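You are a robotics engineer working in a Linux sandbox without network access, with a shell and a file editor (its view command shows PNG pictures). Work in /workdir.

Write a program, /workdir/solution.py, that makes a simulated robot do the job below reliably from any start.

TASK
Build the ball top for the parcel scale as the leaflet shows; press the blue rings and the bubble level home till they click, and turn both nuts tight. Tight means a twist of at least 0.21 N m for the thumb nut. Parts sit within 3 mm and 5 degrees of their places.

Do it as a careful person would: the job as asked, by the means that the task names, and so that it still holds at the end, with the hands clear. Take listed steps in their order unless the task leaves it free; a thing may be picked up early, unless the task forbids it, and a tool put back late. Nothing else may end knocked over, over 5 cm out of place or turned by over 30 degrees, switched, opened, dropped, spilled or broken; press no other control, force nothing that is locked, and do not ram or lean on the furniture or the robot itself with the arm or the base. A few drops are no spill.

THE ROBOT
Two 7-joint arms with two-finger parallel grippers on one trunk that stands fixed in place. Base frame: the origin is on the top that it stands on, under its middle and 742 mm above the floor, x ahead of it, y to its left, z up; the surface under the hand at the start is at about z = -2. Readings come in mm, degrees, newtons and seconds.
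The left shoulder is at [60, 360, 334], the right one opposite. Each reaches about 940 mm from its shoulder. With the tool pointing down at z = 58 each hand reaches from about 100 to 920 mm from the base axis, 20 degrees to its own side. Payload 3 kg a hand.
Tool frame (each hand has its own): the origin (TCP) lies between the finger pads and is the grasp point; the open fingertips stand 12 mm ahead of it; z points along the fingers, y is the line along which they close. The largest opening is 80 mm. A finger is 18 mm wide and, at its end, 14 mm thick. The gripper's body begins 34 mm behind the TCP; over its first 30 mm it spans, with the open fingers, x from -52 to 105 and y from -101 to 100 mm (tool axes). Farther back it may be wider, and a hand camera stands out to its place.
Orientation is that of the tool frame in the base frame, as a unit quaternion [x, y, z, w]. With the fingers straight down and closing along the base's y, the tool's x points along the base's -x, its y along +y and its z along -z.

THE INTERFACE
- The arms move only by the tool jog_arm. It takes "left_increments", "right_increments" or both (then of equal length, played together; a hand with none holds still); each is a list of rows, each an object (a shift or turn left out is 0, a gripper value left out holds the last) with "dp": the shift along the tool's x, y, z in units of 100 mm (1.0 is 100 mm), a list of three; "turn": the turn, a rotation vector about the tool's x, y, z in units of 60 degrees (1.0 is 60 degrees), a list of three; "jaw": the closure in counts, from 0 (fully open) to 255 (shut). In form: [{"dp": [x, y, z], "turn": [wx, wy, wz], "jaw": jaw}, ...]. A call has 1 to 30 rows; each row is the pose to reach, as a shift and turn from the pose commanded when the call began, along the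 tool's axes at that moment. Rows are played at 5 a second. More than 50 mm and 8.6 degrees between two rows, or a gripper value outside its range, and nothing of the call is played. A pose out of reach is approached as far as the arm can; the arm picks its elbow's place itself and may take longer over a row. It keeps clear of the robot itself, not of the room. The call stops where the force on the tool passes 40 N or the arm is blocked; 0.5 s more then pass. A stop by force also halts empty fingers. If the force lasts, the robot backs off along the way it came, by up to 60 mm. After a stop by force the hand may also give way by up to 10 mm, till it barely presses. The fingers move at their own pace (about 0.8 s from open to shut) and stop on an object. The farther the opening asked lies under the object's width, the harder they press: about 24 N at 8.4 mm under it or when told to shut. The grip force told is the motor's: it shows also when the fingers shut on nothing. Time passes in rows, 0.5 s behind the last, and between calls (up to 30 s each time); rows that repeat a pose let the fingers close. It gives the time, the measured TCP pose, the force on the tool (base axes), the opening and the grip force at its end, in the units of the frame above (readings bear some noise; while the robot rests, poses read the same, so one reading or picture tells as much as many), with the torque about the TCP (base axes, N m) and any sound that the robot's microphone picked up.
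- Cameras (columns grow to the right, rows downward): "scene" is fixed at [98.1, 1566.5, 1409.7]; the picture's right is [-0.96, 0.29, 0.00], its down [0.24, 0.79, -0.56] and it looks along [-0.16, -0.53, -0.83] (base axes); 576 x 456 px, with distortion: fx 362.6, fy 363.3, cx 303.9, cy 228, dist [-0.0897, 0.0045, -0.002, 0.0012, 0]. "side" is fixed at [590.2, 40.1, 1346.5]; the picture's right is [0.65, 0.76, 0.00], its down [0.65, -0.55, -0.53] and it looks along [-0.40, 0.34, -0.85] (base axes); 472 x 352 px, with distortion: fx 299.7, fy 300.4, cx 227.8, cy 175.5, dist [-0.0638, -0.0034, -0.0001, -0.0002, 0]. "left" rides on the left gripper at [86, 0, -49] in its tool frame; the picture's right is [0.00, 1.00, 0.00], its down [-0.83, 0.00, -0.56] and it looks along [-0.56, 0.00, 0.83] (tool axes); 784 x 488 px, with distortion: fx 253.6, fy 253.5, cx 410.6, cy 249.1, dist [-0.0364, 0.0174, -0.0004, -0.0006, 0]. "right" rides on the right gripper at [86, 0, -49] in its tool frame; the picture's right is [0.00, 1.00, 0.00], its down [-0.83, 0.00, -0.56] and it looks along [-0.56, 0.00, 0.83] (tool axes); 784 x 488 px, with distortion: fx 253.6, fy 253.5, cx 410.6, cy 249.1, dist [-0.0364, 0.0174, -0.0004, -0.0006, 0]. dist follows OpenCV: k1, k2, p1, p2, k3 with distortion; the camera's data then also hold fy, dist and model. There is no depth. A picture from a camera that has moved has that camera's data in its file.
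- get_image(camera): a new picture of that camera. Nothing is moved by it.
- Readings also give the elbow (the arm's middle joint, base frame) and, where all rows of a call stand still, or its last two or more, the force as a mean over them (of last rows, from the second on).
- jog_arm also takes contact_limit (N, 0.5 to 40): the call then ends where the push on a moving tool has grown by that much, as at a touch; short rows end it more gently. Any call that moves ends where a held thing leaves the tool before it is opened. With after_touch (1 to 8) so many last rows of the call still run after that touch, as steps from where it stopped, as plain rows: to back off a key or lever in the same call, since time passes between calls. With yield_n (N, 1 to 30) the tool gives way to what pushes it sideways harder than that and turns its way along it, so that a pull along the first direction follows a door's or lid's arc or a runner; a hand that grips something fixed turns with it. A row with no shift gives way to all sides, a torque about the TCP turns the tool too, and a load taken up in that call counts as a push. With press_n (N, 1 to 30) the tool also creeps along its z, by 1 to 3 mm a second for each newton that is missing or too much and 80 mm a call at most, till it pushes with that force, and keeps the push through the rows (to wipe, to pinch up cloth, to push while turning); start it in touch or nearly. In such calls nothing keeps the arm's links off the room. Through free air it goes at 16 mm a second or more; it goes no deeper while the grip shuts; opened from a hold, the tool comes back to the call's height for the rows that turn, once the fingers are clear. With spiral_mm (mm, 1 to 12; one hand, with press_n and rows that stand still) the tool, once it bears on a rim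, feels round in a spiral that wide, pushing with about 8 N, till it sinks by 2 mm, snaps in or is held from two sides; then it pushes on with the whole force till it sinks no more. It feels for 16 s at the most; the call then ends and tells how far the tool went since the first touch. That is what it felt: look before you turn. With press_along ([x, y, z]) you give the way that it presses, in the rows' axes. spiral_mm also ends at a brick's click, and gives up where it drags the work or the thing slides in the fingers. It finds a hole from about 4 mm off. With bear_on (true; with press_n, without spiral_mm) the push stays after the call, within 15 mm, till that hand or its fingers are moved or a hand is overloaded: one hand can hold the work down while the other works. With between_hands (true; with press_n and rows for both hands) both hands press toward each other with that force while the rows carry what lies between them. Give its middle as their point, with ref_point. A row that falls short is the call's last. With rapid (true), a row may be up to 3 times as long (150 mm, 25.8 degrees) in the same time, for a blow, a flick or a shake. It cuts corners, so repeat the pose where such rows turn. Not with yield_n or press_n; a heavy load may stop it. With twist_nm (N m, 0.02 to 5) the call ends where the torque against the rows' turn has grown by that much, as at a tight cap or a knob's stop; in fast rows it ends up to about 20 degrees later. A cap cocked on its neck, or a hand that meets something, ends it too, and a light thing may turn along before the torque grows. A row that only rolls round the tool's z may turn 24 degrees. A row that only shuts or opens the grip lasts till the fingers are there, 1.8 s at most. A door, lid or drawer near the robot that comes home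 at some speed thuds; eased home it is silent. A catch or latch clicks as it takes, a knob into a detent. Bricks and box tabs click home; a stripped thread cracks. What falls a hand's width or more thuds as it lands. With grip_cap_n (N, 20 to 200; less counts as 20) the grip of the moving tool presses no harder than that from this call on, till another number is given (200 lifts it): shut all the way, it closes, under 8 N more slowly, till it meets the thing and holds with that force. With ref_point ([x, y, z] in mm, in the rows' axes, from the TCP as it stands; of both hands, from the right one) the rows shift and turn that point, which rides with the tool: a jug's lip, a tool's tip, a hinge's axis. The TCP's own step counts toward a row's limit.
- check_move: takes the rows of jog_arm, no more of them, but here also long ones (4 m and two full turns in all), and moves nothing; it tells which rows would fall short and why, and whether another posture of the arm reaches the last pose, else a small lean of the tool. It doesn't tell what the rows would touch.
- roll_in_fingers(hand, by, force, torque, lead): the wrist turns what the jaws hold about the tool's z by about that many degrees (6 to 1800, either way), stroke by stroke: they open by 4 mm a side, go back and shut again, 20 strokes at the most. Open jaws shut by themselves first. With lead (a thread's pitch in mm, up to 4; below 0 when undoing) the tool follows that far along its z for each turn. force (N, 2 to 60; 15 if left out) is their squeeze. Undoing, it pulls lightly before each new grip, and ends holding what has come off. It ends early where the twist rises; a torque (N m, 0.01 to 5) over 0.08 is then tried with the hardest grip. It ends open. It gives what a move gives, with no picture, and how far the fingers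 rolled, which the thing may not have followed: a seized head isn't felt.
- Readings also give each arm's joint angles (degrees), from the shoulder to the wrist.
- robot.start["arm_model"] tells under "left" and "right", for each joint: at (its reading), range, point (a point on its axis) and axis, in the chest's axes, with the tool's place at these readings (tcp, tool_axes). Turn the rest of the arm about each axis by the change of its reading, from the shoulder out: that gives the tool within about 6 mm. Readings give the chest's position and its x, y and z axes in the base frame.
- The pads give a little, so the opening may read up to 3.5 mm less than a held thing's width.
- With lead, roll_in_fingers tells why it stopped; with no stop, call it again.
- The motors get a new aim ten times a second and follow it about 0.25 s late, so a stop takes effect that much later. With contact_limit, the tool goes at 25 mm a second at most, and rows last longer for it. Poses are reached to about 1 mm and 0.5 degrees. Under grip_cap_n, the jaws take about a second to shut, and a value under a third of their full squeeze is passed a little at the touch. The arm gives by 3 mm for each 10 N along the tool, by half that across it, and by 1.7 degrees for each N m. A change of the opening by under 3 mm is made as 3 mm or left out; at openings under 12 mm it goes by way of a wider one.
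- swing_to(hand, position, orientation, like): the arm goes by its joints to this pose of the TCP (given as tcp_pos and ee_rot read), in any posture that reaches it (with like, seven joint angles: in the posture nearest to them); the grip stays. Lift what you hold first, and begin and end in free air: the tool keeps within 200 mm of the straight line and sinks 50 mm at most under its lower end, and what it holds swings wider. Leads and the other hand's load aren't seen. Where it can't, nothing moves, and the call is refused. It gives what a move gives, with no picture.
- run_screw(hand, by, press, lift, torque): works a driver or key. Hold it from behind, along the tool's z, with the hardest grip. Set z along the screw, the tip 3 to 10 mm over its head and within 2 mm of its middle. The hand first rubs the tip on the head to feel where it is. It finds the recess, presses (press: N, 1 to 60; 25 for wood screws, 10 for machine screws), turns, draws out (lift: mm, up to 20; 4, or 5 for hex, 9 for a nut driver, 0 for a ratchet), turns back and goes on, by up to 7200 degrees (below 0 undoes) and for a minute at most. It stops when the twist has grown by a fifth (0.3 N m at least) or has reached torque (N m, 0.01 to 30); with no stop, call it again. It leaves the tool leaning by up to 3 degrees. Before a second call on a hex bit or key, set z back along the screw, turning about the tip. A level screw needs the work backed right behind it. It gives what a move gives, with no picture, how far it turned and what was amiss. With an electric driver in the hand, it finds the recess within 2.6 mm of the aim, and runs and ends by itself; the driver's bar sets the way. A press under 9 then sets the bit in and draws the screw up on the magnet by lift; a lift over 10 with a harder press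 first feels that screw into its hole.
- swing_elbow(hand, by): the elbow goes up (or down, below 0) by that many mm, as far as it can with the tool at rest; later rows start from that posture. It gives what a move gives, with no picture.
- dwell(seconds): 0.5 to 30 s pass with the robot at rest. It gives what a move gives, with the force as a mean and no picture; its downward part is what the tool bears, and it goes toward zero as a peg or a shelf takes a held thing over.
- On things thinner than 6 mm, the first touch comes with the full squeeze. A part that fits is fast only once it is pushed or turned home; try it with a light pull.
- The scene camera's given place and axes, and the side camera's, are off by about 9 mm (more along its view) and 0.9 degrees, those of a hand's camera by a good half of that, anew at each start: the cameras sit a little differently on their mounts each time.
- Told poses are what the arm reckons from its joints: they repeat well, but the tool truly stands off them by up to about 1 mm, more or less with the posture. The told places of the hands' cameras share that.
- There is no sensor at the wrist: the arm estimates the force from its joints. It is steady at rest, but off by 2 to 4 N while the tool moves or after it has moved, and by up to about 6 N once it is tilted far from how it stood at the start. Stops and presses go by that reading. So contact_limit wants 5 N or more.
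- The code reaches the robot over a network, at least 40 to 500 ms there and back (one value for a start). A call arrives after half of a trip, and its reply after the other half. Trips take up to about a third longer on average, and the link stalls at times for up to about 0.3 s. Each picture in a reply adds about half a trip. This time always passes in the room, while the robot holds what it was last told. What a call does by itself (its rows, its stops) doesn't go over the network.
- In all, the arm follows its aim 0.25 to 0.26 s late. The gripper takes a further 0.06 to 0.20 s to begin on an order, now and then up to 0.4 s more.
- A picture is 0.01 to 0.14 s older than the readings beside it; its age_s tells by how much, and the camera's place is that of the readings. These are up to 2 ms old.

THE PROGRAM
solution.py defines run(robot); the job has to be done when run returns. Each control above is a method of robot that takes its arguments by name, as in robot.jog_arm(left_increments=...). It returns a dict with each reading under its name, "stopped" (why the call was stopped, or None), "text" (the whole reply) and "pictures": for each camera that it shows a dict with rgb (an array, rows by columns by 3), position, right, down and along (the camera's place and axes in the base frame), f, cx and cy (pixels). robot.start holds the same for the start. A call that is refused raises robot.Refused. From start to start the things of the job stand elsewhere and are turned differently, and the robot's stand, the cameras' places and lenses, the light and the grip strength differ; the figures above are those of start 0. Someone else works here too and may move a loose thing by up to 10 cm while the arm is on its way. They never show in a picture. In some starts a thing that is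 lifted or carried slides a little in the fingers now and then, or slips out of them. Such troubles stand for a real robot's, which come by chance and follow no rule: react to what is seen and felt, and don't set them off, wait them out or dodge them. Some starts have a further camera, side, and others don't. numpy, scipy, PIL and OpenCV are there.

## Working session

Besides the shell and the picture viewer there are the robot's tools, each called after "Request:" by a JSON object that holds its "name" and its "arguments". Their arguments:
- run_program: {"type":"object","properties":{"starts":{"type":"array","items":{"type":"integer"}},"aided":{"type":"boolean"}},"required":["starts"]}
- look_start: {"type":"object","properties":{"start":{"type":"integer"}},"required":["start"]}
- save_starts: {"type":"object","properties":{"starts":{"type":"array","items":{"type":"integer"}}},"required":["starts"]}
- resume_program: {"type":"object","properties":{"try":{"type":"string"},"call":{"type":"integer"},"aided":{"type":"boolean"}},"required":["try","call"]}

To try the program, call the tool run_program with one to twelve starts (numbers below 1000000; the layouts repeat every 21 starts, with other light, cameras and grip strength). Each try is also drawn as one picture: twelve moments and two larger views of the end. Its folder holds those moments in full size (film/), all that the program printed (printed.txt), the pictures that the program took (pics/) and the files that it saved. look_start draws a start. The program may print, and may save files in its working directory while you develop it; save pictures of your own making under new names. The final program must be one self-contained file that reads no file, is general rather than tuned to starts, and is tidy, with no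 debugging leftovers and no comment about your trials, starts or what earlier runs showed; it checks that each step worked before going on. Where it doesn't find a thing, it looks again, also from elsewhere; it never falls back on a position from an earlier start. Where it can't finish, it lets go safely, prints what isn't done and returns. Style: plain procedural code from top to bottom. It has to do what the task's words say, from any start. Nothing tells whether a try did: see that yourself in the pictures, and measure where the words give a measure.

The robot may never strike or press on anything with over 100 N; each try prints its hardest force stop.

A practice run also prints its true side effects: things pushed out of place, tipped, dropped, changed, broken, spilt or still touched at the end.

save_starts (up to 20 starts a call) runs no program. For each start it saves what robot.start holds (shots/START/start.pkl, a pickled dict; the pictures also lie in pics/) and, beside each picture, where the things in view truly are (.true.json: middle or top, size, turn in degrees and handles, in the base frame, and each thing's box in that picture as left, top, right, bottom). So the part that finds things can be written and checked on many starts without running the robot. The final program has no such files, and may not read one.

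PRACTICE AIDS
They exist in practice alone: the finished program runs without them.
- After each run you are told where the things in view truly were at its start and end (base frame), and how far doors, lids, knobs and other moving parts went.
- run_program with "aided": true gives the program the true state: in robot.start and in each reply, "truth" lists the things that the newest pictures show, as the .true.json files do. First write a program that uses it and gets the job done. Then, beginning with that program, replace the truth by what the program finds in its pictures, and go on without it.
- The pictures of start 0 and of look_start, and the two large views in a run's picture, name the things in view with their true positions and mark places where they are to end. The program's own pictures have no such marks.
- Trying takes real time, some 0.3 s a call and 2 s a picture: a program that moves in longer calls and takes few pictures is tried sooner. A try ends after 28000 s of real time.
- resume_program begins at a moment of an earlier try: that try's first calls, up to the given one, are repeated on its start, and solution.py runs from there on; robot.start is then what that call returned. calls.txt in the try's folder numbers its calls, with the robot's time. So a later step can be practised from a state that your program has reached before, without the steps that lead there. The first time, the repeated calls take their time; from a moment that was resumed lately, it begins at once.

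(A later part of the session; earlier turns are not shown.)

```bash
cd /workdir && cat src/40_camera.py src/50_platter.py
```

```text
# ---------------------------------------------------------------- cameras

def take_picture(w, hand):
    return make_view(w, hand, w.robot.get_image(camera=hand)["pictures"][hand])


def told_camera(picture):
    axes = np.array([picture["right"], picture["down"], picture["along"]]).T
    return np.array(picture["position"], float), Rotation.from_matrix(axes).as_matrix()


def told_bracket(w, hand):
    """The camera's place and axes in the tool frame, as the robot tells them."""
    (place, axes), (tcp, tool) = told_camera(w.reading["pictures"][hand]), pose_of(w, hand)
    return (place - tcp) @ tool, tool.T @ axes


def make_view(w, hand, picture):
    """An undistorted, colour-balanced picture with its camera's data."""
    (place, axes), (offset, slant) = told_camera(picture), w.bracket[hand]
    lens = np.array([[picture["f"], 0, picture["cx"]], [0, picture.get("fy", picture["f"]), picture["cy"]], [0, 0, 1]])
    view = SimpleNamespace(hand=hand, tool=(place - axes @ slant.T @ offset, axes @ slant.T), bracket=(offset, slant),
                           mount=w.mount[hand], lens=lens, joints=joints_of(w, hand),
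                           opening=w.reading[hand + "_opening"])
    rgb = np.asarray(picture["rgb"])[..., :3].astype(np.float32)
    source = cv2.initUndistortRectifyMap(lens, np.array(picture.get("dist", np.zeros(5)), float), None, lens,
                                         rgb.shape[1::-1], cv2.CV_32FC2)[0]
    rgb = sample(cv2.GaussianBlur(rgb, (0, 0), 0.7), source, cv2.INTER_CUBIC)
    inside = sample(np.ones(rgb.shape[:2], np.float32), source, cv2.INTER_NEAREST)
    view.inside = cv2.erode(inside, np.ones((7, 7)), borderValue=0)
    mask_robot(view)
    mask_tall_things(w, view)
    seen = rgb[::4, ::4][view.clear[::4, ::4] >= min(view.clear.mean() > 0.05, 1)] + 1
    bright = seen[seen.sum(1) >= np.median(seen.sum(1))]
    cast = np.median(bright / bright.mean(1, keepdims=True), 0)
    view.rgb = np.maximum(rgb * (135 / np.median(bright) / cast).astype(np.float32), 0)
    return view


def coarse_rays(view):
    """The directions in which every fourth pixel looks."""
    rows, columns = np.indices(view.inside.shape)[:, 2::4, 2::4]
    return unit(np.stack([columns, rows, 0 * rows + 1], -1) @ (camera_pose(view)[1] @ np.linalg.inv(view.lens)).T)


def without(mask, hidden):
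    return mask * (cv2.resize(hidden.astype(np.float32), mask.shape[::-1]) == 0)


def mask_robot(view):
    """Marks the pixels that the fingers, the palm and the arm cover."""
    slack, view.uncovered = 1.5 if view.mount.any() else 7.0, view.inside.copy()
    blocks = [[(17 + slack, y, z) for y in (-110, 110) for z in (-33 + slack, -50)]]
    for side in (1, -1):
        for section in ([(1, 14, 12), (1, 15, -11)], [(6, 15, -9), (10, 29, -34)]):
            blocks.append([(x, side * (view.opening / 2 + y), z + slack) for x in (-10, 10)
                           for inner, outer, z in section for y in (inner - slack, outer + slack)])
    for block in blocks:
        corners = project(view, view.tool[0] + np.array(block) @ view.tool[1].T)
        cv2.fillConvexPoly(view.uncovered, cv2.convexHull(np.rint(corners).astype(np.int32)), 0)
    spheres = arm_spheres(view.hand, *link_frames(view.hand, view.joints))[0] - camera_pose(view)[0]
    grazing = np.sqrt(np.maximum((spheres ** 2).sum(1) - (SPHERES[:, 4] + 8) ** 2, 0))
    view.uncovered = without(view.uncovered, (coarse_rays(view) @ spheres.T > grazing)[..., :FIRST_WRIST_SPHERE].any(2))


def mask_tall_things(w, view):
    """Marks the pixels that have a clear sight of the bench."""
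    eye, rays = camera_pose(view)[0], coarse_rays(view)
    run, hidden = rays[..., :2] / np.maximum(-rays[..., 2:], 0.05), rays[..., 2] > -0.1
    for height in np.arange(50, min(eye[2] - w.bench, w.tall.max()), 10):
        hidden |= w.tall[cells(eye[:2] + run * (eye[2] - w.bench - height))] > height
    view.clear = without(view.uncovered, hidden)


def camera_pose(view, mount=None):
    """The camera's true place and axes: the told ones, corrected by the mount's shift and its turn about the TCP."""
    mount = view.mount if mount is None else mount
    axes = view.tool[1] @ turn(mount[3:])
    return view.tool[0] + view.tool[1] @ mount[:3] + axes @ view.bracket[0], axes @ view.bracket[1]


def project(view, points, mount=None):
    place, axes = camera_pose(view, mount)
    rays = (points - place) @ axes @ view.lens.T
    return rays[..., :2] / np.maximum(rays[..., 2:], 1e-3)


def sample(image, pixels, interpolation=cv2.INTER_LINEAR):
    """The image's values at a two-dimensional array of pixels; 0 outside."""
    return cv2.remap(image, pixels.astype(np.float32), None, interpolation)


def make_chart(middle, reach, step):
    """A square grid over the bench; rows run along x and columns along y."""
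    ticks = np.arange(-round(reach / step), round(reach / step) + 1) * step
    return SimpleNamespace(points=middle[:2] + np.stack(np.meshgrid(ticks, ticks, indexing="ij"), -1), step=step)


def flatten(view, chart, z, image=None):
    """The picture, or an image made from it, laid flat on a chart at height z, and how well it shows each cell."""
    place, axes = camera_pose(view)
    corner = np.append(chart.points[0, 0], z) - place
    matrix = view.lens @ axes.T @ np.array([[0, chart.step, 0], [chart.step, 0, 0], corner]).T
    rgb, clear = (cv2.warpPerspective(layer, matrix, chart.points.shape[:2], flags=cv2.WARP_INVERSE_MAP | 1)
                  for layer in (view.rgb if image is None else image, view.clear))
    ticks = np.arange(len(rgb)) * chart.step
    square = (corner[0] + ticks)[:, None] ** 2 + (corner[1] + ticks) ** 2 + corner[2] ** 2
    return rgb, (cv2.erode(clear, np.ones((3, 3))) > 0.99) * ((300 * corner[2] / square) ** 2).astype(np.float32)


def edge_field(rgb, faintest):
    """Edges as complex numbers: the size is up to 1, the angle is twice that of the edge's normal."""
    slope = cv2.Sobel(rgb, -1, 0, 1, scale=1 / 8) + 1j * cv2.Sobel(rgb, -1, 1, 0, scale=1 / 8)
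    field = (slope * slope).sum(-1) / 3
    return field / (np.abs(field) + faintest ** 2)


def as_planes(numbers):
    return np.stack([numbers.real, numbers.imag], -1).astype(np.float32)


def blend(views, chart, z, faintest=2.5):
    """The mean colour and mean edges of several pictures; only what lies at height z comes out sharp."""
    colour = edges = 0
    total = 1e-6
    for view in views:
        rgb, weight = flatten(view, chart, z)
        colour, total = colour + rgb * weight[..., None], total + weight
        edges = edges + edge_field(rgb, faintest) * weight
    return colour / total[..., None], edges / total, total


def circle_score(edges, chart, radius):
    """For each cell, how much of a circle round it runs along edges, up to 1."""
    offsets = make_chart(np.zeros(2), radius + 2 * chart.step, chart.step).points @ [1, 1j]
    band = np.exp(-((np.abs(offsets) - radius) / (0.8 * chart.step)) ** 2)
    kernel = band / band.sum() * np.exp(2j * np.angle(offsets))
    return cv2.filter2D(edges.real.copy(), -1, kernel.real) + cv2.filter2D(edges.imag.copy(), -1, kernel.imag)


def band_mean(values, chart, inner, outer):
    """For each cell, the mean of the values between two radii round it."""
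    distance = np.linalg.norm(make_chart(np.zeros(2), outer + chart.step, chart.step).points, axis=2)
    band = ((distance >= inner) & (distance <= outer)).astype(np.float32)
    return cv2.filter2D(values.astype(np.float32), -1, band / band.sum())


def peaks(score, chart, apart, count):
    """The best maxima of a score that lie well apart, as places and values."""
    score, points, places, values = score.copy(), chart.points[:len(score), :len(score)], [], []
    for _ in range(count):
        best = np.unravel_index(score.argmax(), score.shape)
        window = tuple(slice(max(k - int(apart / chart.step), 0), k + int(apart / chart.step) + 1) for k in best)
        places.append(points[window][score[window] >= score[best] - 0.03].mean(0))
        values.append(score[best])
        score[window] = -1
    return np.array(places), np.array(values)


def circle(middle, radius, count=40):
    """Points on a level circle, each with its tangent."""
    angle = np.arange(count) * 2 * np.pi / count
    cos, sin = np.cos(angle), np.sin(angle)
    return np.stack([middle + radius * np.c_[cos, sin, 0 * cos], np.c_[-sin, cos, 0 * cos]], 1)


def line(start, end, count):
    """Points on a straight edge, each with its tangent."""
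    points = np.linspace(start, end, 2 * count + 1)[1::2]
    return np.stack([points, np.broadcast_to(unit(np.subtract(end, start)), points.shape)], 1)


def rectangle(half, z, counts):
    corners = np.c_[np.multiply(half, [(1, 1), (-1, 1), (-1, -1), (1, -1)]), np.full(4, z)]
    return np.vstack([line(corners[i - 1], corners[i], counts[1 - i % 2]) for i in range(4)])


def facing(contour, eye):
    """How squarely the upright wall at each point of a level contour faces the eye; below 0 it faces away."""
    return (unit(eye - contour[:, 0]) * np.cross(contour[:, 1], UP)).sum(1)


def pose_axes(pose):
    """The axes of a thing's pose (x, y, z, yaw, tilt)."""
    return turn([0, 0, pose[3]]) @ turn([0, pose[4], 0])


def placed(contour, pose):
    return contour @ pose_axes(pose).T + [pose[:3], np.zeros(3)]


def eye_of(view, pose):
    """Where the camera is in a thing's own frame."""
    return (camera_pose(view)[0] - pose[:3]) @ pose_axes(pose)


def find_edges(view, contour, reach):
    """For each point of a contour, the nearest clear edge across it: its pixel, its normal and a weight."""
    pixels = project(view, contour[:, 0])
    along = unit(project(view, contour[:, 0] + 0.1 * contour[:, 1]) - pixels)
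    across, steps = along[:, ::-1] * [-1, 1], np.arange(-reach - 1, reach + 1.1, 0.5)
    probes = pixels[:, None] + steps[:, None] * across[:, None]
    profile = sum(sample(view.rgb, probes + k * along[:, None], cv2.INTER_CUBIC) for k in (-1, 0, 1)) / 3
    slope = np.sqrt(((profile[:, 2:] - profile[:, :-2]) ** 2).mean(2))
    before, here, after, steps = slope[:, :-2], slope[:, 1:-1], slope[:, 2:], steps[2:-2]
    best = np.argmax(here * np.exp(-0.5 * (steps / reach) ** 2) * (here >= before) * (here >= after), 1)
    before, here, after = (a[np.arange(len(best)), best] for a in (before, here, after))
    offset = steps[best] + 0.25 * np.clip((before - after) / (before - 2 * here + after - 1e-6), -1, 1)
    seen = sample(view.clear, probes).min(1) > 0.99
    weight = seen * (here >= np.maximum(before, after)) * np.clip((here - 1.2) / 4, 0, 1)
    return SimpleNamespace(pixels=pixels + offset[:, None] * across, across=across, weight=weight, seen=seen,
                           offset=offset, reach=reach)


def misfit(view, points, edges, mount=None):
    """How far the points lie off their edges, in pixels, with the far ones played down."""
    off, scale = ((project(view, points, mount) - edges.pixels) * edges.across).sum(1), max(edges.reach / 6, 0.4)
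    return edges.weight * scale * np.sign(off) * np.sqrt(np.log1p((off / scale) ** 2))


def fit_pose(views, contour_of, pose, spread, reaches, calibrate=False):
    """Fits a thing's pose, known to about spread, to the edges in pictures; with calibrate, their mount's turn too.

    Gives the pose and the share of the thing's contour that then lies on edges.
    """
    mount, start = views[0].mount, np.concatenate([pose, np.zeros(3 * calibrate)])
    guess = np.concatenate([pose, mount[3:]])[:len(start)]
    spread = np.concatenate([spread, [MOUNT_TURN] * 3])[:len(start)]

    def errors(x):
        tried = np.concatenate([mount[:3], x[5:]]) if calibrate else None
        return np.concatenate([misfit(view, placed(contour, x)[:, 0], found, tried)
                               for view, contour, found in zip(views, contours, edges)] + [2 * (x - start) / spread])

    for reach in reaches:
        contours = [contour_of(eye_of(view, guess)) for view in views]
        edges = [find_edges(view, placed(contour, guess), reach) for view, contour in zip(views, contours)]
        guess = least_squares(errors, guess, max_nfev=20).x
        if calibrate:
            mount[3:] = guess[5:]
    edges = [find_edges(view, placed(contour, guess), 2) for view, contour in zip(views, contours)]
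    met = sum(((found.weight > 0.1) & (np.abs(found.offset) < 1)).sum() for found in edges)
    return guess[:5], met / max(sum(found.seen.sum() for found in edges), 0.2 * len(contours[0]))


def best_shift(views, contour_of, pose, shifts, spread):
    """The pose, of those shifted so, whose contour runs best along the pictures' edges, and how well it does."""
    score = -0.05 * np.log1p(((shifts / spread) ** 2).sum(1))
    for view in views:
        points, tangents = placed(contour_of(eye_of(view, pose)), pose).transpose(1, 0, 2)
        along = unit(project(view, points + 0.1 * tangents) - project(view, points)) @ [1j, 1]
        edges = as_planes(edge_field(view.rgb, 3.0) * view.clear)
        met = (sample(edges, project(view, points + shifts[:, None])) * as_planes(-along ** 2)).sum(2)
        score += met.mean(1) / len(views)
    return np.concatenate([pose[:3] + shifts[score.argmax()], pose[3:]]), score.max()


def shift_grid(*reaches, step=0.5):
    return np.stack(np.meshgrid(*(np.arange(-r, r + step / 2, step) for r in reaches)), -1).reshape(-1, 3)


def measure_mount(views):
    """Finds the camera's shift on its mount from the dark blocks of the wide open fingers."""
    blocks = np.vstack([line(*np.multiply(edge, (1, side, 1)), 7) for edge in BLOCK_EDGES for side in (1, -1)])
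    rgb = np.median([view.rgb for view in views], 0)
    steady = SimpleNamespace(**{**vars(views[0]), "tool": (np.zeros(3), np.eye(3)), "clear": views[0].inside})
    steady.rgb, shifts = np.clip(rgb, 45, 80), shift_grid(12, 12, 22, step=1) @ steady.bracket[1].T
    pose = best_shift([steady], lambda eye: blocks, np.zeros(5), shifts, 20)[0]
    steady.rgb = rgb
    steady.mount[:3] -= fit_pose([steady], lambda eye: blocks, pose, (9, 9, 9, 0.01, 0.01), (4, 2, 2))[0][:3]
    for view in views:
        mask_robot(view)


# ---------------------------------------------------------------- the platter

def on_platter(w, spot, height=PLATTER_TOP):
    """The place of a spot of the platter, at a height over the bench."""
    return w.platter[:3] + pose_axes(w.platter) @ [spot[0], spot[1], height - PLATTER_TOP]


def seat_pose(w, kind, spot):
    return np.array([*on_platter(w, spot, KINDS[kind].seat), w.platter[3], 0])


def platter_footprint(w, points, margin):
    return (np.abs((points - w.platter[:2]) @ pose_axes(w.platter)[:2, :2]) < PLATTER_HALF + margin).all(-1)


def platter_contour(w, eye):
    """The edges of the platter and of what is built into it that show from the eye, in its own frame.

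    An edge of its top is left out where the side below it shows as a mere sliver.
    """
    top, foot = (rectangle(PLATTER_HALF, z, (40, 40)) for z in (0, -PLATTER_TOP))
    pieces = [top[np.abs(facing(top, eye) - 0.1) > 0.1], foot[facing(foot, eye) > 0.1][::3]]
    for spot in set(CUP_HOLES + [LEVEL_HOLE]) - {part.spot for part in w.built}:
        pieces.append(circle((*spot, 0), LEVEL_HOLE_RADIUS if spot == LEVEL_HOLE else CUP_HOLE_RADIUS, 30))
    uppermost = {part.spot: part.kind for part in w.built if part.kind != "ball"}
    things = [(kind, np.array([*spot, KINDS[kind].seat - PLATTER_TOP, 0, 0])) for spot, kind in uppermost.items()]
    for kind, pose in things:
        own = part_contour(kind, eye - pose[:3])
        free = np.hypot(*own[:, 0, :2].T) > 12 if kind == "ring" else own[:, 0, 2] + pose[2] > -1
        pieces.append(placed(own[free], pose))
    contour = np.vstack(pieces)
    for kind, pose in things:
        rise = pose[2] + KINDS[kind].height * np.array([[1], [0.7], [0.4]]) - contour[:, 0, 2]
        passes = contour[:, 0] + (eye - contour[:, 0]) * (rise / (eye[2] - contour[:, 0, 2]))[..., None]
        contour = contour[~(footprint(kind, pose, passes[..., :2]) & (rise > 2)).any(0)]
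    return contour


def fit_platter(w, views, pose, spread, calibrate=False):
    return fit_pose(views, lambda eye: platter_contour(w, eye), pose, spread, (10, 6, 3, 2), calibrate)


def spot_platter(w, view, least_share=0.75, height_spread=20):
    """Looks all over a picture for the platter's edges and holes; gives its pose or None."""
    chart, height, contour = make_chart(camera_pose(view)[0], 600, 3.0), w.bench + PLATTER_TOP, platter_contour(w, 900 * UP)
    edges, found = cv2.GaussianBlur(as_planes(blend([view], chart, height)[1]), (0, 0), 1), []
    for yaw in range(0, 360, 3):
        points, tangents = (placed(contour, (0, 0, 0, yaw, 0)) @ [1, 1j, 0]).T
        pattern = np.zeros((101, 101), complex)
        np.add.at(pattern, tuple(np.rint(as_planes(points) / chart.step + 50).astype(int).T), -tangents ** 2)
        (place,), (score,) = peaks(cv2.matchTemplate(edges, as_planes(pattern), cv2.TM_CCORR), chart, 9, 1)
        found.append((score, *(place + 50 * chart.step), height, yaw, 0))
    fits = [fit_platter(w, [view], np.array(pose), (20, 20, height_spread, 20, 0.001))
            for _, *pose in sorted(found)[-10:]]
    pose, share = max(fits, key=lambda fit: fit[1])
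    return pose if share > least_share and abs(pose[2] - height) < 1.5 * height_spread else None
```

```bash
cd /workdir && cat src/55_room.py src/60_parts.py
```

```text
# ---------------------------------------------------------------- the room

def stereo_points(w, first, second):
    """Points on the edges in the room that two pictures agree on."""
    eye, other_eye = camera_pose(first)[0], camera_pose(second)[0]
    base, right, span = np.linalg.norm(other_eye - eye), unit(other_eye - eye), 160
    down = unit(np.cross(right, UP))
    lens = np.array([[250, 0, 500 + span], [0, 250, 500], [0, 0, 1]])
    to_rays = np.array([right, down, np.cross(right, down)]).T @ np.linalg.inv(lens)
    least = 250 * base / (eye[2] - w.bench + 40)
    pair = []
    for view, slide in ((first, 0), (second, least)):
        matrix = view.lens @ camera_pose(view)[1].T @ to_rays @ [[1, 0, -slide], [0, 1, 0], [0, 0, 1]]
        pair.append(cv2.warpPerspective(np.dstack([view.rgb, cv2.erode(view.uncovered, np.ones((5, 5)))]), matrix,
                                        (1000 + span, 1000), flags=cv2.WARP_INVERSE_MAP | 1))
    left, top, width, height = cv2.boundingRect(np.uint8(pair[0][:, span:, 3] > 0.99))
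    one, two = (image[top:top + height, left:left + span + width] for image in pair)
    matcher = cv2.StereoSGBM_create(0, span, 3, P1=216, P2=1300, disp12MaxDiff=1, preFilterCap=63, uniquenessRatio=12,
                                    speckleWindowSize=40, speckleRange=1, mode=cv2.STEREO_SGBM_MODE_HH4)
    slides = matcher.compute(*(np.uint8(np.minimum(image[..., :3], 255)) for image in (one, two))) / 16
    rows, columns = np.indices(slides.shape)
    two = sample(two, np.stack([columns - slides, rows], -1))
    good = (slides > 0) & (one[..., 3] * two[..., 3] > 0.99) & (cv2.blur(np.abs(one - two).sum(2), (3, 3)) < 30)
    across, along = (np.abs(cv2.Sobel(one, -1, *order, scale=1 / 8)).max(2) for order in ((1, 0), (0, 1)))
    slope = np.hypot(across, along)
    good &= (across > 3) & (across > 0.4 * slope) & (slope > 0.8 * cv2.dilate(slope, np.ones((5, 5))))
    rays = np.c_[columns[good] + left, rows[good] + top, np.ones(good.sum())] @ to_rays.T
    return eye + rays * (250 * base / (least + slides[good]))[:, None]


def count_votes(clouds):
    """For each point of the clouds, how many of them have a point in the same small cube."""
    keys = [np.floor(cloud / 6 + 1000).astype(np.int64) @ [1, 2000, 4000000] for cloud in clouds]
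    cubes, counts = np.unique(np.concatenate([np.unique(key) for key in keys]), return_counts=True)
    return counts[np.searchsorted(cubes, np.concatenate(keys))]


def find_boards(w, points):
    """A height map of the large leaning boards among the points, each as a clean plane."""
    boards, spots, points = np.zeros(MAP_SHAPE, np.float32), map_points(), points - w.bench * UP
    points = points[points[:, 2] > 60]
    taken = np.zeros(MAP_SHAPE, np.uint8)
    taken[cells(points)] = 1
    labels, stats = cv2.connectedComponentsWithStats(grow(1 - grow(1 - grow(taken, 15), 30), 24))[1:3]
    for label in 1 + np.flatnonzero(stats[1:, cv2.CC_STAT_AREA] * CELL ** 2 > 10000):
        own = points[labels[cells(points)] == label]
        flat, weight = np.c_[own[:, :2], np.ones(len(own))], np.ones(len(own))
        for scale in (30, 15, 8, 5, 5):
            plane = np.linalg.lstsq(flat * weight[:, None], own[:, 2] * weight, rcond=None)[0]
            weight = 1 / (1 + ((flat @ plane - own[:, 2]) / scale) ** 2)
        if np.mean(weight > 0.3) > 0.6:
            own, foot, height = own[weight > 0.3], unit([-plane[1], plane[0]]), spots @ plane[:2] + plane[2]
            ends, top = np.percentile(own[:, :2] @ foot, [0.3, 99.7]), np.percentile(own[:, 2], 99.95) + 5
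            within = (spots @ foot > ends[0]) & (spots @ foot < ends[1]) & (height > -4) & (height < top + 60)
            boards[within] = np.maximum(boards, np.clip(height, 4, top))[within]
    return boards


def find_wall(w, views, points):
    """The wall's normal and distance: the edge where it meets the bench, or else the line behind all points."""
    chart = make_chart(w.platter, 750, CELL)
    edges = blend(views, chart, w.bench, faintest=2.0)[1]
    taken = np.zeros(MAP_SHAPE, np.float32)
    taken[cells(points)] = 1
    things = map_points()[(taken > 0) & (cv2.blur(taken, (5, 5)) > 0.2)] - w.platter[:2]
    lines = []
    for angle in np.radians(w.ahead + np.arange(-15, 15.1, 0.25)):
        normal = np.array([np.cos(angle), np.sin(angle)])
        hindmost = np.sort(things @ normal)[-15:][0]
        band = np.rint(((chart.points - w.platter[:2]) @ normal - hindmost) / CELL).astype(int) + 4
        near = (band >= 0) & (band < 45)
        length = np.bincount(band[near], np.maximum((edges[near] * np.exp(-2j * angle)).real - 0.2, 0), 45) * CELL
        if length.max() > 60:
            lines.append((length.max(), hindmost + (length.argmax() - 4) * CELL, normal))
        else:
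            lines.append((-hindmost, hindmost, normal))
    w.dbg, depth, normal = max(lines, key=lambda found: found[0])
    return normal, depth + normal @ w.platter[:2]


def map_room(w, views):
    """Makes a height map of all that stands on the bench, and of the wall behind it."""
    eyes = [camera_pose(view)[0] for view in views]
    clouds = [stereo_points(w, views[i], views[j]) for i in range(len(views)) for j in range(i)
              if 50 < np.linalg.norm(eyes[i] - eyes[j]) < 130 + 0.22 * eyes[i][2] and abs(eyes[i][2] - eyes[j][2]) < 80]
    clouds = [c[(c[:, 2] > w.bench - 8) & (np.linalg.norm(c[:, :2] - w.platter[:2], axis=1) < 900)] for c in clouds]
    points, votes = np.vstack(clouds), count_votes(clouds)
    w.tall = find_boards(w, points[votes >= 2])
    points = points[votes >= np.where(points[:, 2] > w.bench + 40, 4, 3)]
    for hand in SIDE:
        points = points[np.linalg.norm((points - shoulder(hand))[:, :2], axis=1) > 75 + 0.4 * points[:, 2]]
    w.room = np.zeros(MAP_SHAPE, np.float32)
    np.maximum.at(w.room, cells(points), points[:, 2] - w.bench)
    w.room = np.where(grow(w.tall, 9) > 0, w.tall, w.room)
    for view in views:
        mask_tall_things(w, view)
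    w.wall = find_wall(w, views, points)
    w.room[map_points() @ w.wall[0] > w.wall[1]] = WALL_HEIGHT


def find_platter(w):
    """Looks over the bench from close to each shoulder till the platter shows; gives that picture."""
    for hand in SIDE:
        park(w, OTHER[hand])
        for height, distance, slant in ((HIGH_SURVEY, 400, 12), (470, 520, 22), (470, 300, 0)):
            for bearing in np.array([0, -40, 40]) * SIDE[hand]:
                spot = shoulder(hand) + turn([0, 0, bearing]) @ [distance, 0, 0]
                view = look_at(w, hand, spot, height, bearing, slant)
                w.platter = view and spot_platter(w, view)
                if w.platter is not None:
                    return view
    return None


def look_round(w, hand, spots, height):
    views = []
    for x, y, yaw, slant in spots:
        spot = w.platter[:3] + turn([0, 0, w.ahead]) @ [x, y, 0]
        if np.linalg.norm(spot - shoulder(hand)) > 130:
            views.append(look_at(w, hand, spot, height, w.ahead + yaw, slant))
    return [view for view in views if view]


def look_closely(w):
    """Pictures of all the bench round the platter, and into the gaps beside the leaflet."""
    views = look_round(w, w.main, LOW_SPOTS, LOW_SURVEY)
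    for side in (-1, 1):
        views += look_round(w, w.main, np.array(GAP_SPOTS) * [1, side, side, 1], LOW_SURVEY + 70)
    return views


def measure_room(w, views):
    measure_mount(views)
    w.platter = fit_platter(w, views, w.platter, (20, 20, 20, 20, 0.001), calibrate=True)[0]
    w.bench = w.platter[2] - PLATTER_TOP
    map_room(w, views)


def survey(w):
    """Finds the platter, the bench's height, the camera's mount and what is in the way; gives the closer pictures."""
    set_obstacles(w, np.full(MAP_SHAPE, TALLEST_THING))
    for hand in SIDE:
        measure_mount([make_view(w, hand, w.reading["pictures"][hand])])
    for hand in SIDE:
        shift_by(w, hand, max(TALLEST_THING + 50 - w.aim[hand][0][2], 0) * UP)
        park(w, hand)
    first = find_platter(w)
    if not first:
        raise Unfinished("the platter wasn't found")
    w.main, askew = first.hand, 45 + 15 * SIDE[first.hand]
    w.ahead = (w.platter[3] + askew) % 90 - askew
    behind = (map_points() - w.platter[:2]) @ turn([0, 0, w.ahead])[:2, 0] > 270
    set_obstacles(w, np.where(behind, WALL_HEIGHT, TALLEST_THING))
    high = [first] + look_round(w, w.main, HIGH_SPOTS, HIGH_SURVEY)
    measure_room(w, high)
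    set_obstacles(w, np.maximum(grow(w.room, 15) + 15, 120))
    low = look_closely(w)
    measure_room(w, high + low)
    return low


# ---------------------------------------------------------------- finding the parts

def ramp(values, none, full):
    return np.clip((values - none) / (full - none), 0, 1)


def glint_score(views, chart, z):
    """How steadily a small bright glint shows at height z; a ball has one from every side."""
    score, total = 0, 0.05
    for view in views:
        size = 2 * int(2600 / (camera_pose(view)[0][2] - z)) + 3
        grey = view.rgb.min(2)
        glint = cv2.morphologyEx(grey, cv2.MORPH_TOPHAT, np.ones((size, size)))
        glint, weight = flatten(view, chart, z, ramp(glint, 15, 50) * ramp(grey, 120, 170))
        near = cv2.dilate(glint, cv2.getStructuringElement(cv2.MORPH_ELLIPSE, (5, 5)))
        body = band_mean(flatten(view, chart, z, grey)[0], chart, 5, 9)
        alone = ramp(band_mean(glint, chart, 8, 14), 0.35, 0.1) * ramp(body, 175, 150) * ramp(body, 55, 80)
        score, total = score + weight * near * alone, total + weight
    return cv2.GaussianBlur(score / total, (0, 0), 1.2)


def part_score(w, kind, views, chart, base):
    """For each cell, from 0 to 1, how much it looks as if a round part stood there on that base height."""
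    if kind == "ball":
        return np.max([glint_score(views, chart, base + z) for z in (19, 25)], 0)
    colour, edges, _ = blend(views, chart, base + KINDS[kind].height)
    grey = colour.mean(2) + 8
    red, green, blue = np.moveaxis(colour, 2, 0) / grey
    plain = ramp(np.ptp(colour, axis=2) / grey, 0.4, 0.2)
    if kind == "ring":
        tint = ramp(blue - red, 0.15, 0.4)
        shape = np.minimum(circle_score(edges, chart, 11.3), circle_score(edges, chart, 20))
        return shape * band_mean(tint, chart, 13, 18) * ramp(band_mean(tint, chart, 0, 5), 1.0, 0.7)
    if kind == "nut":
        face = band_mean(grey, chart, 5, 11)
        dark = ramp(face / band_mean(grey, chart, 18, 23), 0.85, 0.65)
        even = ramp(band_mean(grey ** 2, chart, 5, 11) / face ** 2, 1.04, 1.01)
        holed = ramp(band_mean(grey, chart, 0, 3) / face, 1.15, 1.0)
        return circle_score(edges, chart, 14.3) * dark * even * holed * band_mean(plain, chart, 0, 12)
    if kind == "level":
        tint = ramp(green - blue, 0.1, 0.25) * ramp(green - red, -0.05, 0.02)
        return band_mean(tint, chart, 2, 6) * (1 - band_mean(tint, chart, 11, 16))
    collar = np.minimum(circle_score(edges, chart, 13), circle_score(edges, chart, 16.5))
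    flange = circle_score(blend(views, chart, base + 23)[1], chart, 19)
    metal = ramp(band_mean(grey, chart, 13.5, 16) / band_mean(grey, chart, 22, 26), 0.7, 0.9)
    return (collar + np.minimum(collar, flange)) / 1.5 * metal * band_mean(plain, chart, 0, 17) ** 3


def bar_poses(w, views, chart):
    """The poses of long orange patches of the bar's size, each with a score."""
    colour = blend(views, chart, w.bench + 20)[0]
    red, green, blue = np.moveaxis(colour, 2, 0) / (colour.mean(2) + 8)
    orange = cv2.morphologyEx(np.uint8((red - blue > 0.6) & (green - blue > 0.15)), cv2.MORPH_CLOSE, np.ones((5, 5)))
    for outline in cv2.findContours(orange.T.copy(), cv2.RETR_EXTERNAL, cv2.CHAIN_APPROX_NONE)[0]:
        middle, sides, yaw = cv2.minAreaRect(outline)
        score = 1 - abs(max(sides) * chart.step - 2 * BAR_HALF) / 60 - abs(min(sides) * chart.step - 25) / 50
        middle = chart.points[0, 0] + np.array(middle) * chart.step
        yield np.array([*middle, w.bench, yaw + 90 * (sides[0] < sides[1]), 0]), score


def part_contour(kind, eye):
    """The edges of a part that show from the eye, in the part's own frame."""
    if kind == "bar":
        top, foot = (rectangle((BAR_HALF, 10), z, (30, 12)) for z in (26, 0))
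        return np.vstack([top[np.abs(facing(top, eye) - 0.1) > 0.1], foot[facing(foot, eye) > 0.05]]
                         + [circle((x, 0, 26), 3.5, 16) for x in (-BAR_HOLE, BAR_HOLE)])
    if kind == "ball":
        sight = unit(eye - 12.5 * UP)
        across = unit(np.cross(sight, [1, 0, 0]))
        return circle((0, 0, 0), 12.55) @ np.array([across, np.cross(sight, across), sight]) + [12.5 * UP, 0 * UP]
    rims = [(circle((0, 0, z), radius, int(8 + 2 * radius)), half) for radius, z, half in KINDS[kind].rims]
    return np.vstack([rim[half * facing(rim, eye) >= 0.25 * (half > 0)] for rim, half in rims])


def fit_part(kind, views, pose, spread, reaches):
    return fit_pose(views, lambda eye: part_contour(kind, eye), pose, spread, reaches)


def likeliest_shift(kind, views, pose, shifts, spread):
    return best_shift(views, lambda eye: part_contour(kind, eye), pose, shifts, spread)


def footprint(kind, pose, points, margin=0.0):
    """Which of the points on the bench a part covers."""
    local = np.abs((points - pose[:2]) @ turn([0, 0, pose[3]])[:2, :2])
    if kind == "bar":
        return (local < [BAR_HALF + margin, KINDS[kind].radius + margin]).all(-1)
    return np.hypot(local[..., 0], local[..., 1]) < KINDS[kind].radius + margin


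def spot_parts(w, kind, views, chart, count, free=1.0):
    """The likeliest poses of a kind of part on a chart, each with its score."""
    if kind == "bar":
        return sorted(bar_poses(w, views, chart), key=lambda found: -found[1])[:count]
    places, scores = peaks(part_score(w, kind, views, chart, w.bench) * free, chart, 1.4 * KINDS[kind].radius, count)
    return [(np.array([*place, w.bench, 0, 0]), score) for place, score in zip(places, scores)]


def measure_part(kind, views, pose):
    """A part's pose from the pictures that show it best; a ball's glint tells whether it lies up on the tray."""
    chart = make_chart(pose, 20, 1.25)
    if kind == "ball":
        lower, upper = (glint_score(views, chart, pose[2] + z).max() for z in (16, 24))
        return pose + [0, 0, TRAY_HEIGHT * (upper > lower + 0.08), 0, 0]
    near = sorted(views, key=lambda view: -flatten(view, chart, pose[2])[1].mean())[:5]
    return fit_part(kind, near, pose, (4, 4, 1, 6, 0.01), (3, 2, 2))[0]


def list_parts(w, views, middle, reach):
    """Renews the list of the loose parts round a place from several pictures."""
    chart = make_chart(middle, reach + 25, 1.25)
    free = ~platter_footprint(w, chart.points, 8) & (w.room[cells(chart.points)] < 70)
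    free &= np.abs(chart.points - middle[:2]).max(2) < reach
    for x, y, z, radius in FIXED_SPHERES[FIXED_SPHERES[:, 2] < 50]:
        free &= np.linalg.norm(chart.points - [x, y], axis=2) > radius
    w.parts = [part for part in w.parts if np.abs(part.pose[:2] - middle[:2]).max() > reach - 100 * (part.kind == "bar")]
    for part in w.parts + w.rejects:
        free &= ~footprint(part.kind, part.pose, chart.points, 5)
    for kind in ("bar", "ring", "level", "nut", "cup", "ball"):
        wanted = len(KINDS[kind].spots) - sum(part.kind == kind for part in w.parts + w.built)
        for pose, score in spot_parts(w, kind, views, chart, wanted, free) if wanted > 0 else ():
            if score > 0.45:
                w.parts.append(SimpleNamespace(kind=kind, pose=measure_part(kind, views, pose), score=score, misses=0))
                free &= ~footprint(kind, pose, chart.points, 5)


def note_obstacles(w, but=None):
    """Renews the height map from the room, the platter and all the parts but one."""
    heights, points = w.room.copy(), map_points()
    heights[platter_footprint(w, points, 1)] = PLATTER_TOP
    for x, y, length, width, rounding, top in BODY_BLOCKS:
        heights[np.linalg.norm((np.abs(points - [x, y]) - [length, width]).clip(0), axis=2) < rounding] = top - w.bench
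    for stud in STUDS:
        heights[np.linalg.norm(points - on_platter(w, stud)[:2], axis=2) < 5] = STUD_TOP
    for part in w.built:
        part.pose = seat_pose(w, part.kind, part.spot)
    for part in w.parts + w.built:
        if part is not but:
            covered = footprint(part.kind, part.pose, points, 1)
            heights[covered] = np.maximum(heights[covered], part.pose[2] - w.bench + KINDS[part.kind].height)
    set_obstacles(w, heights)
```

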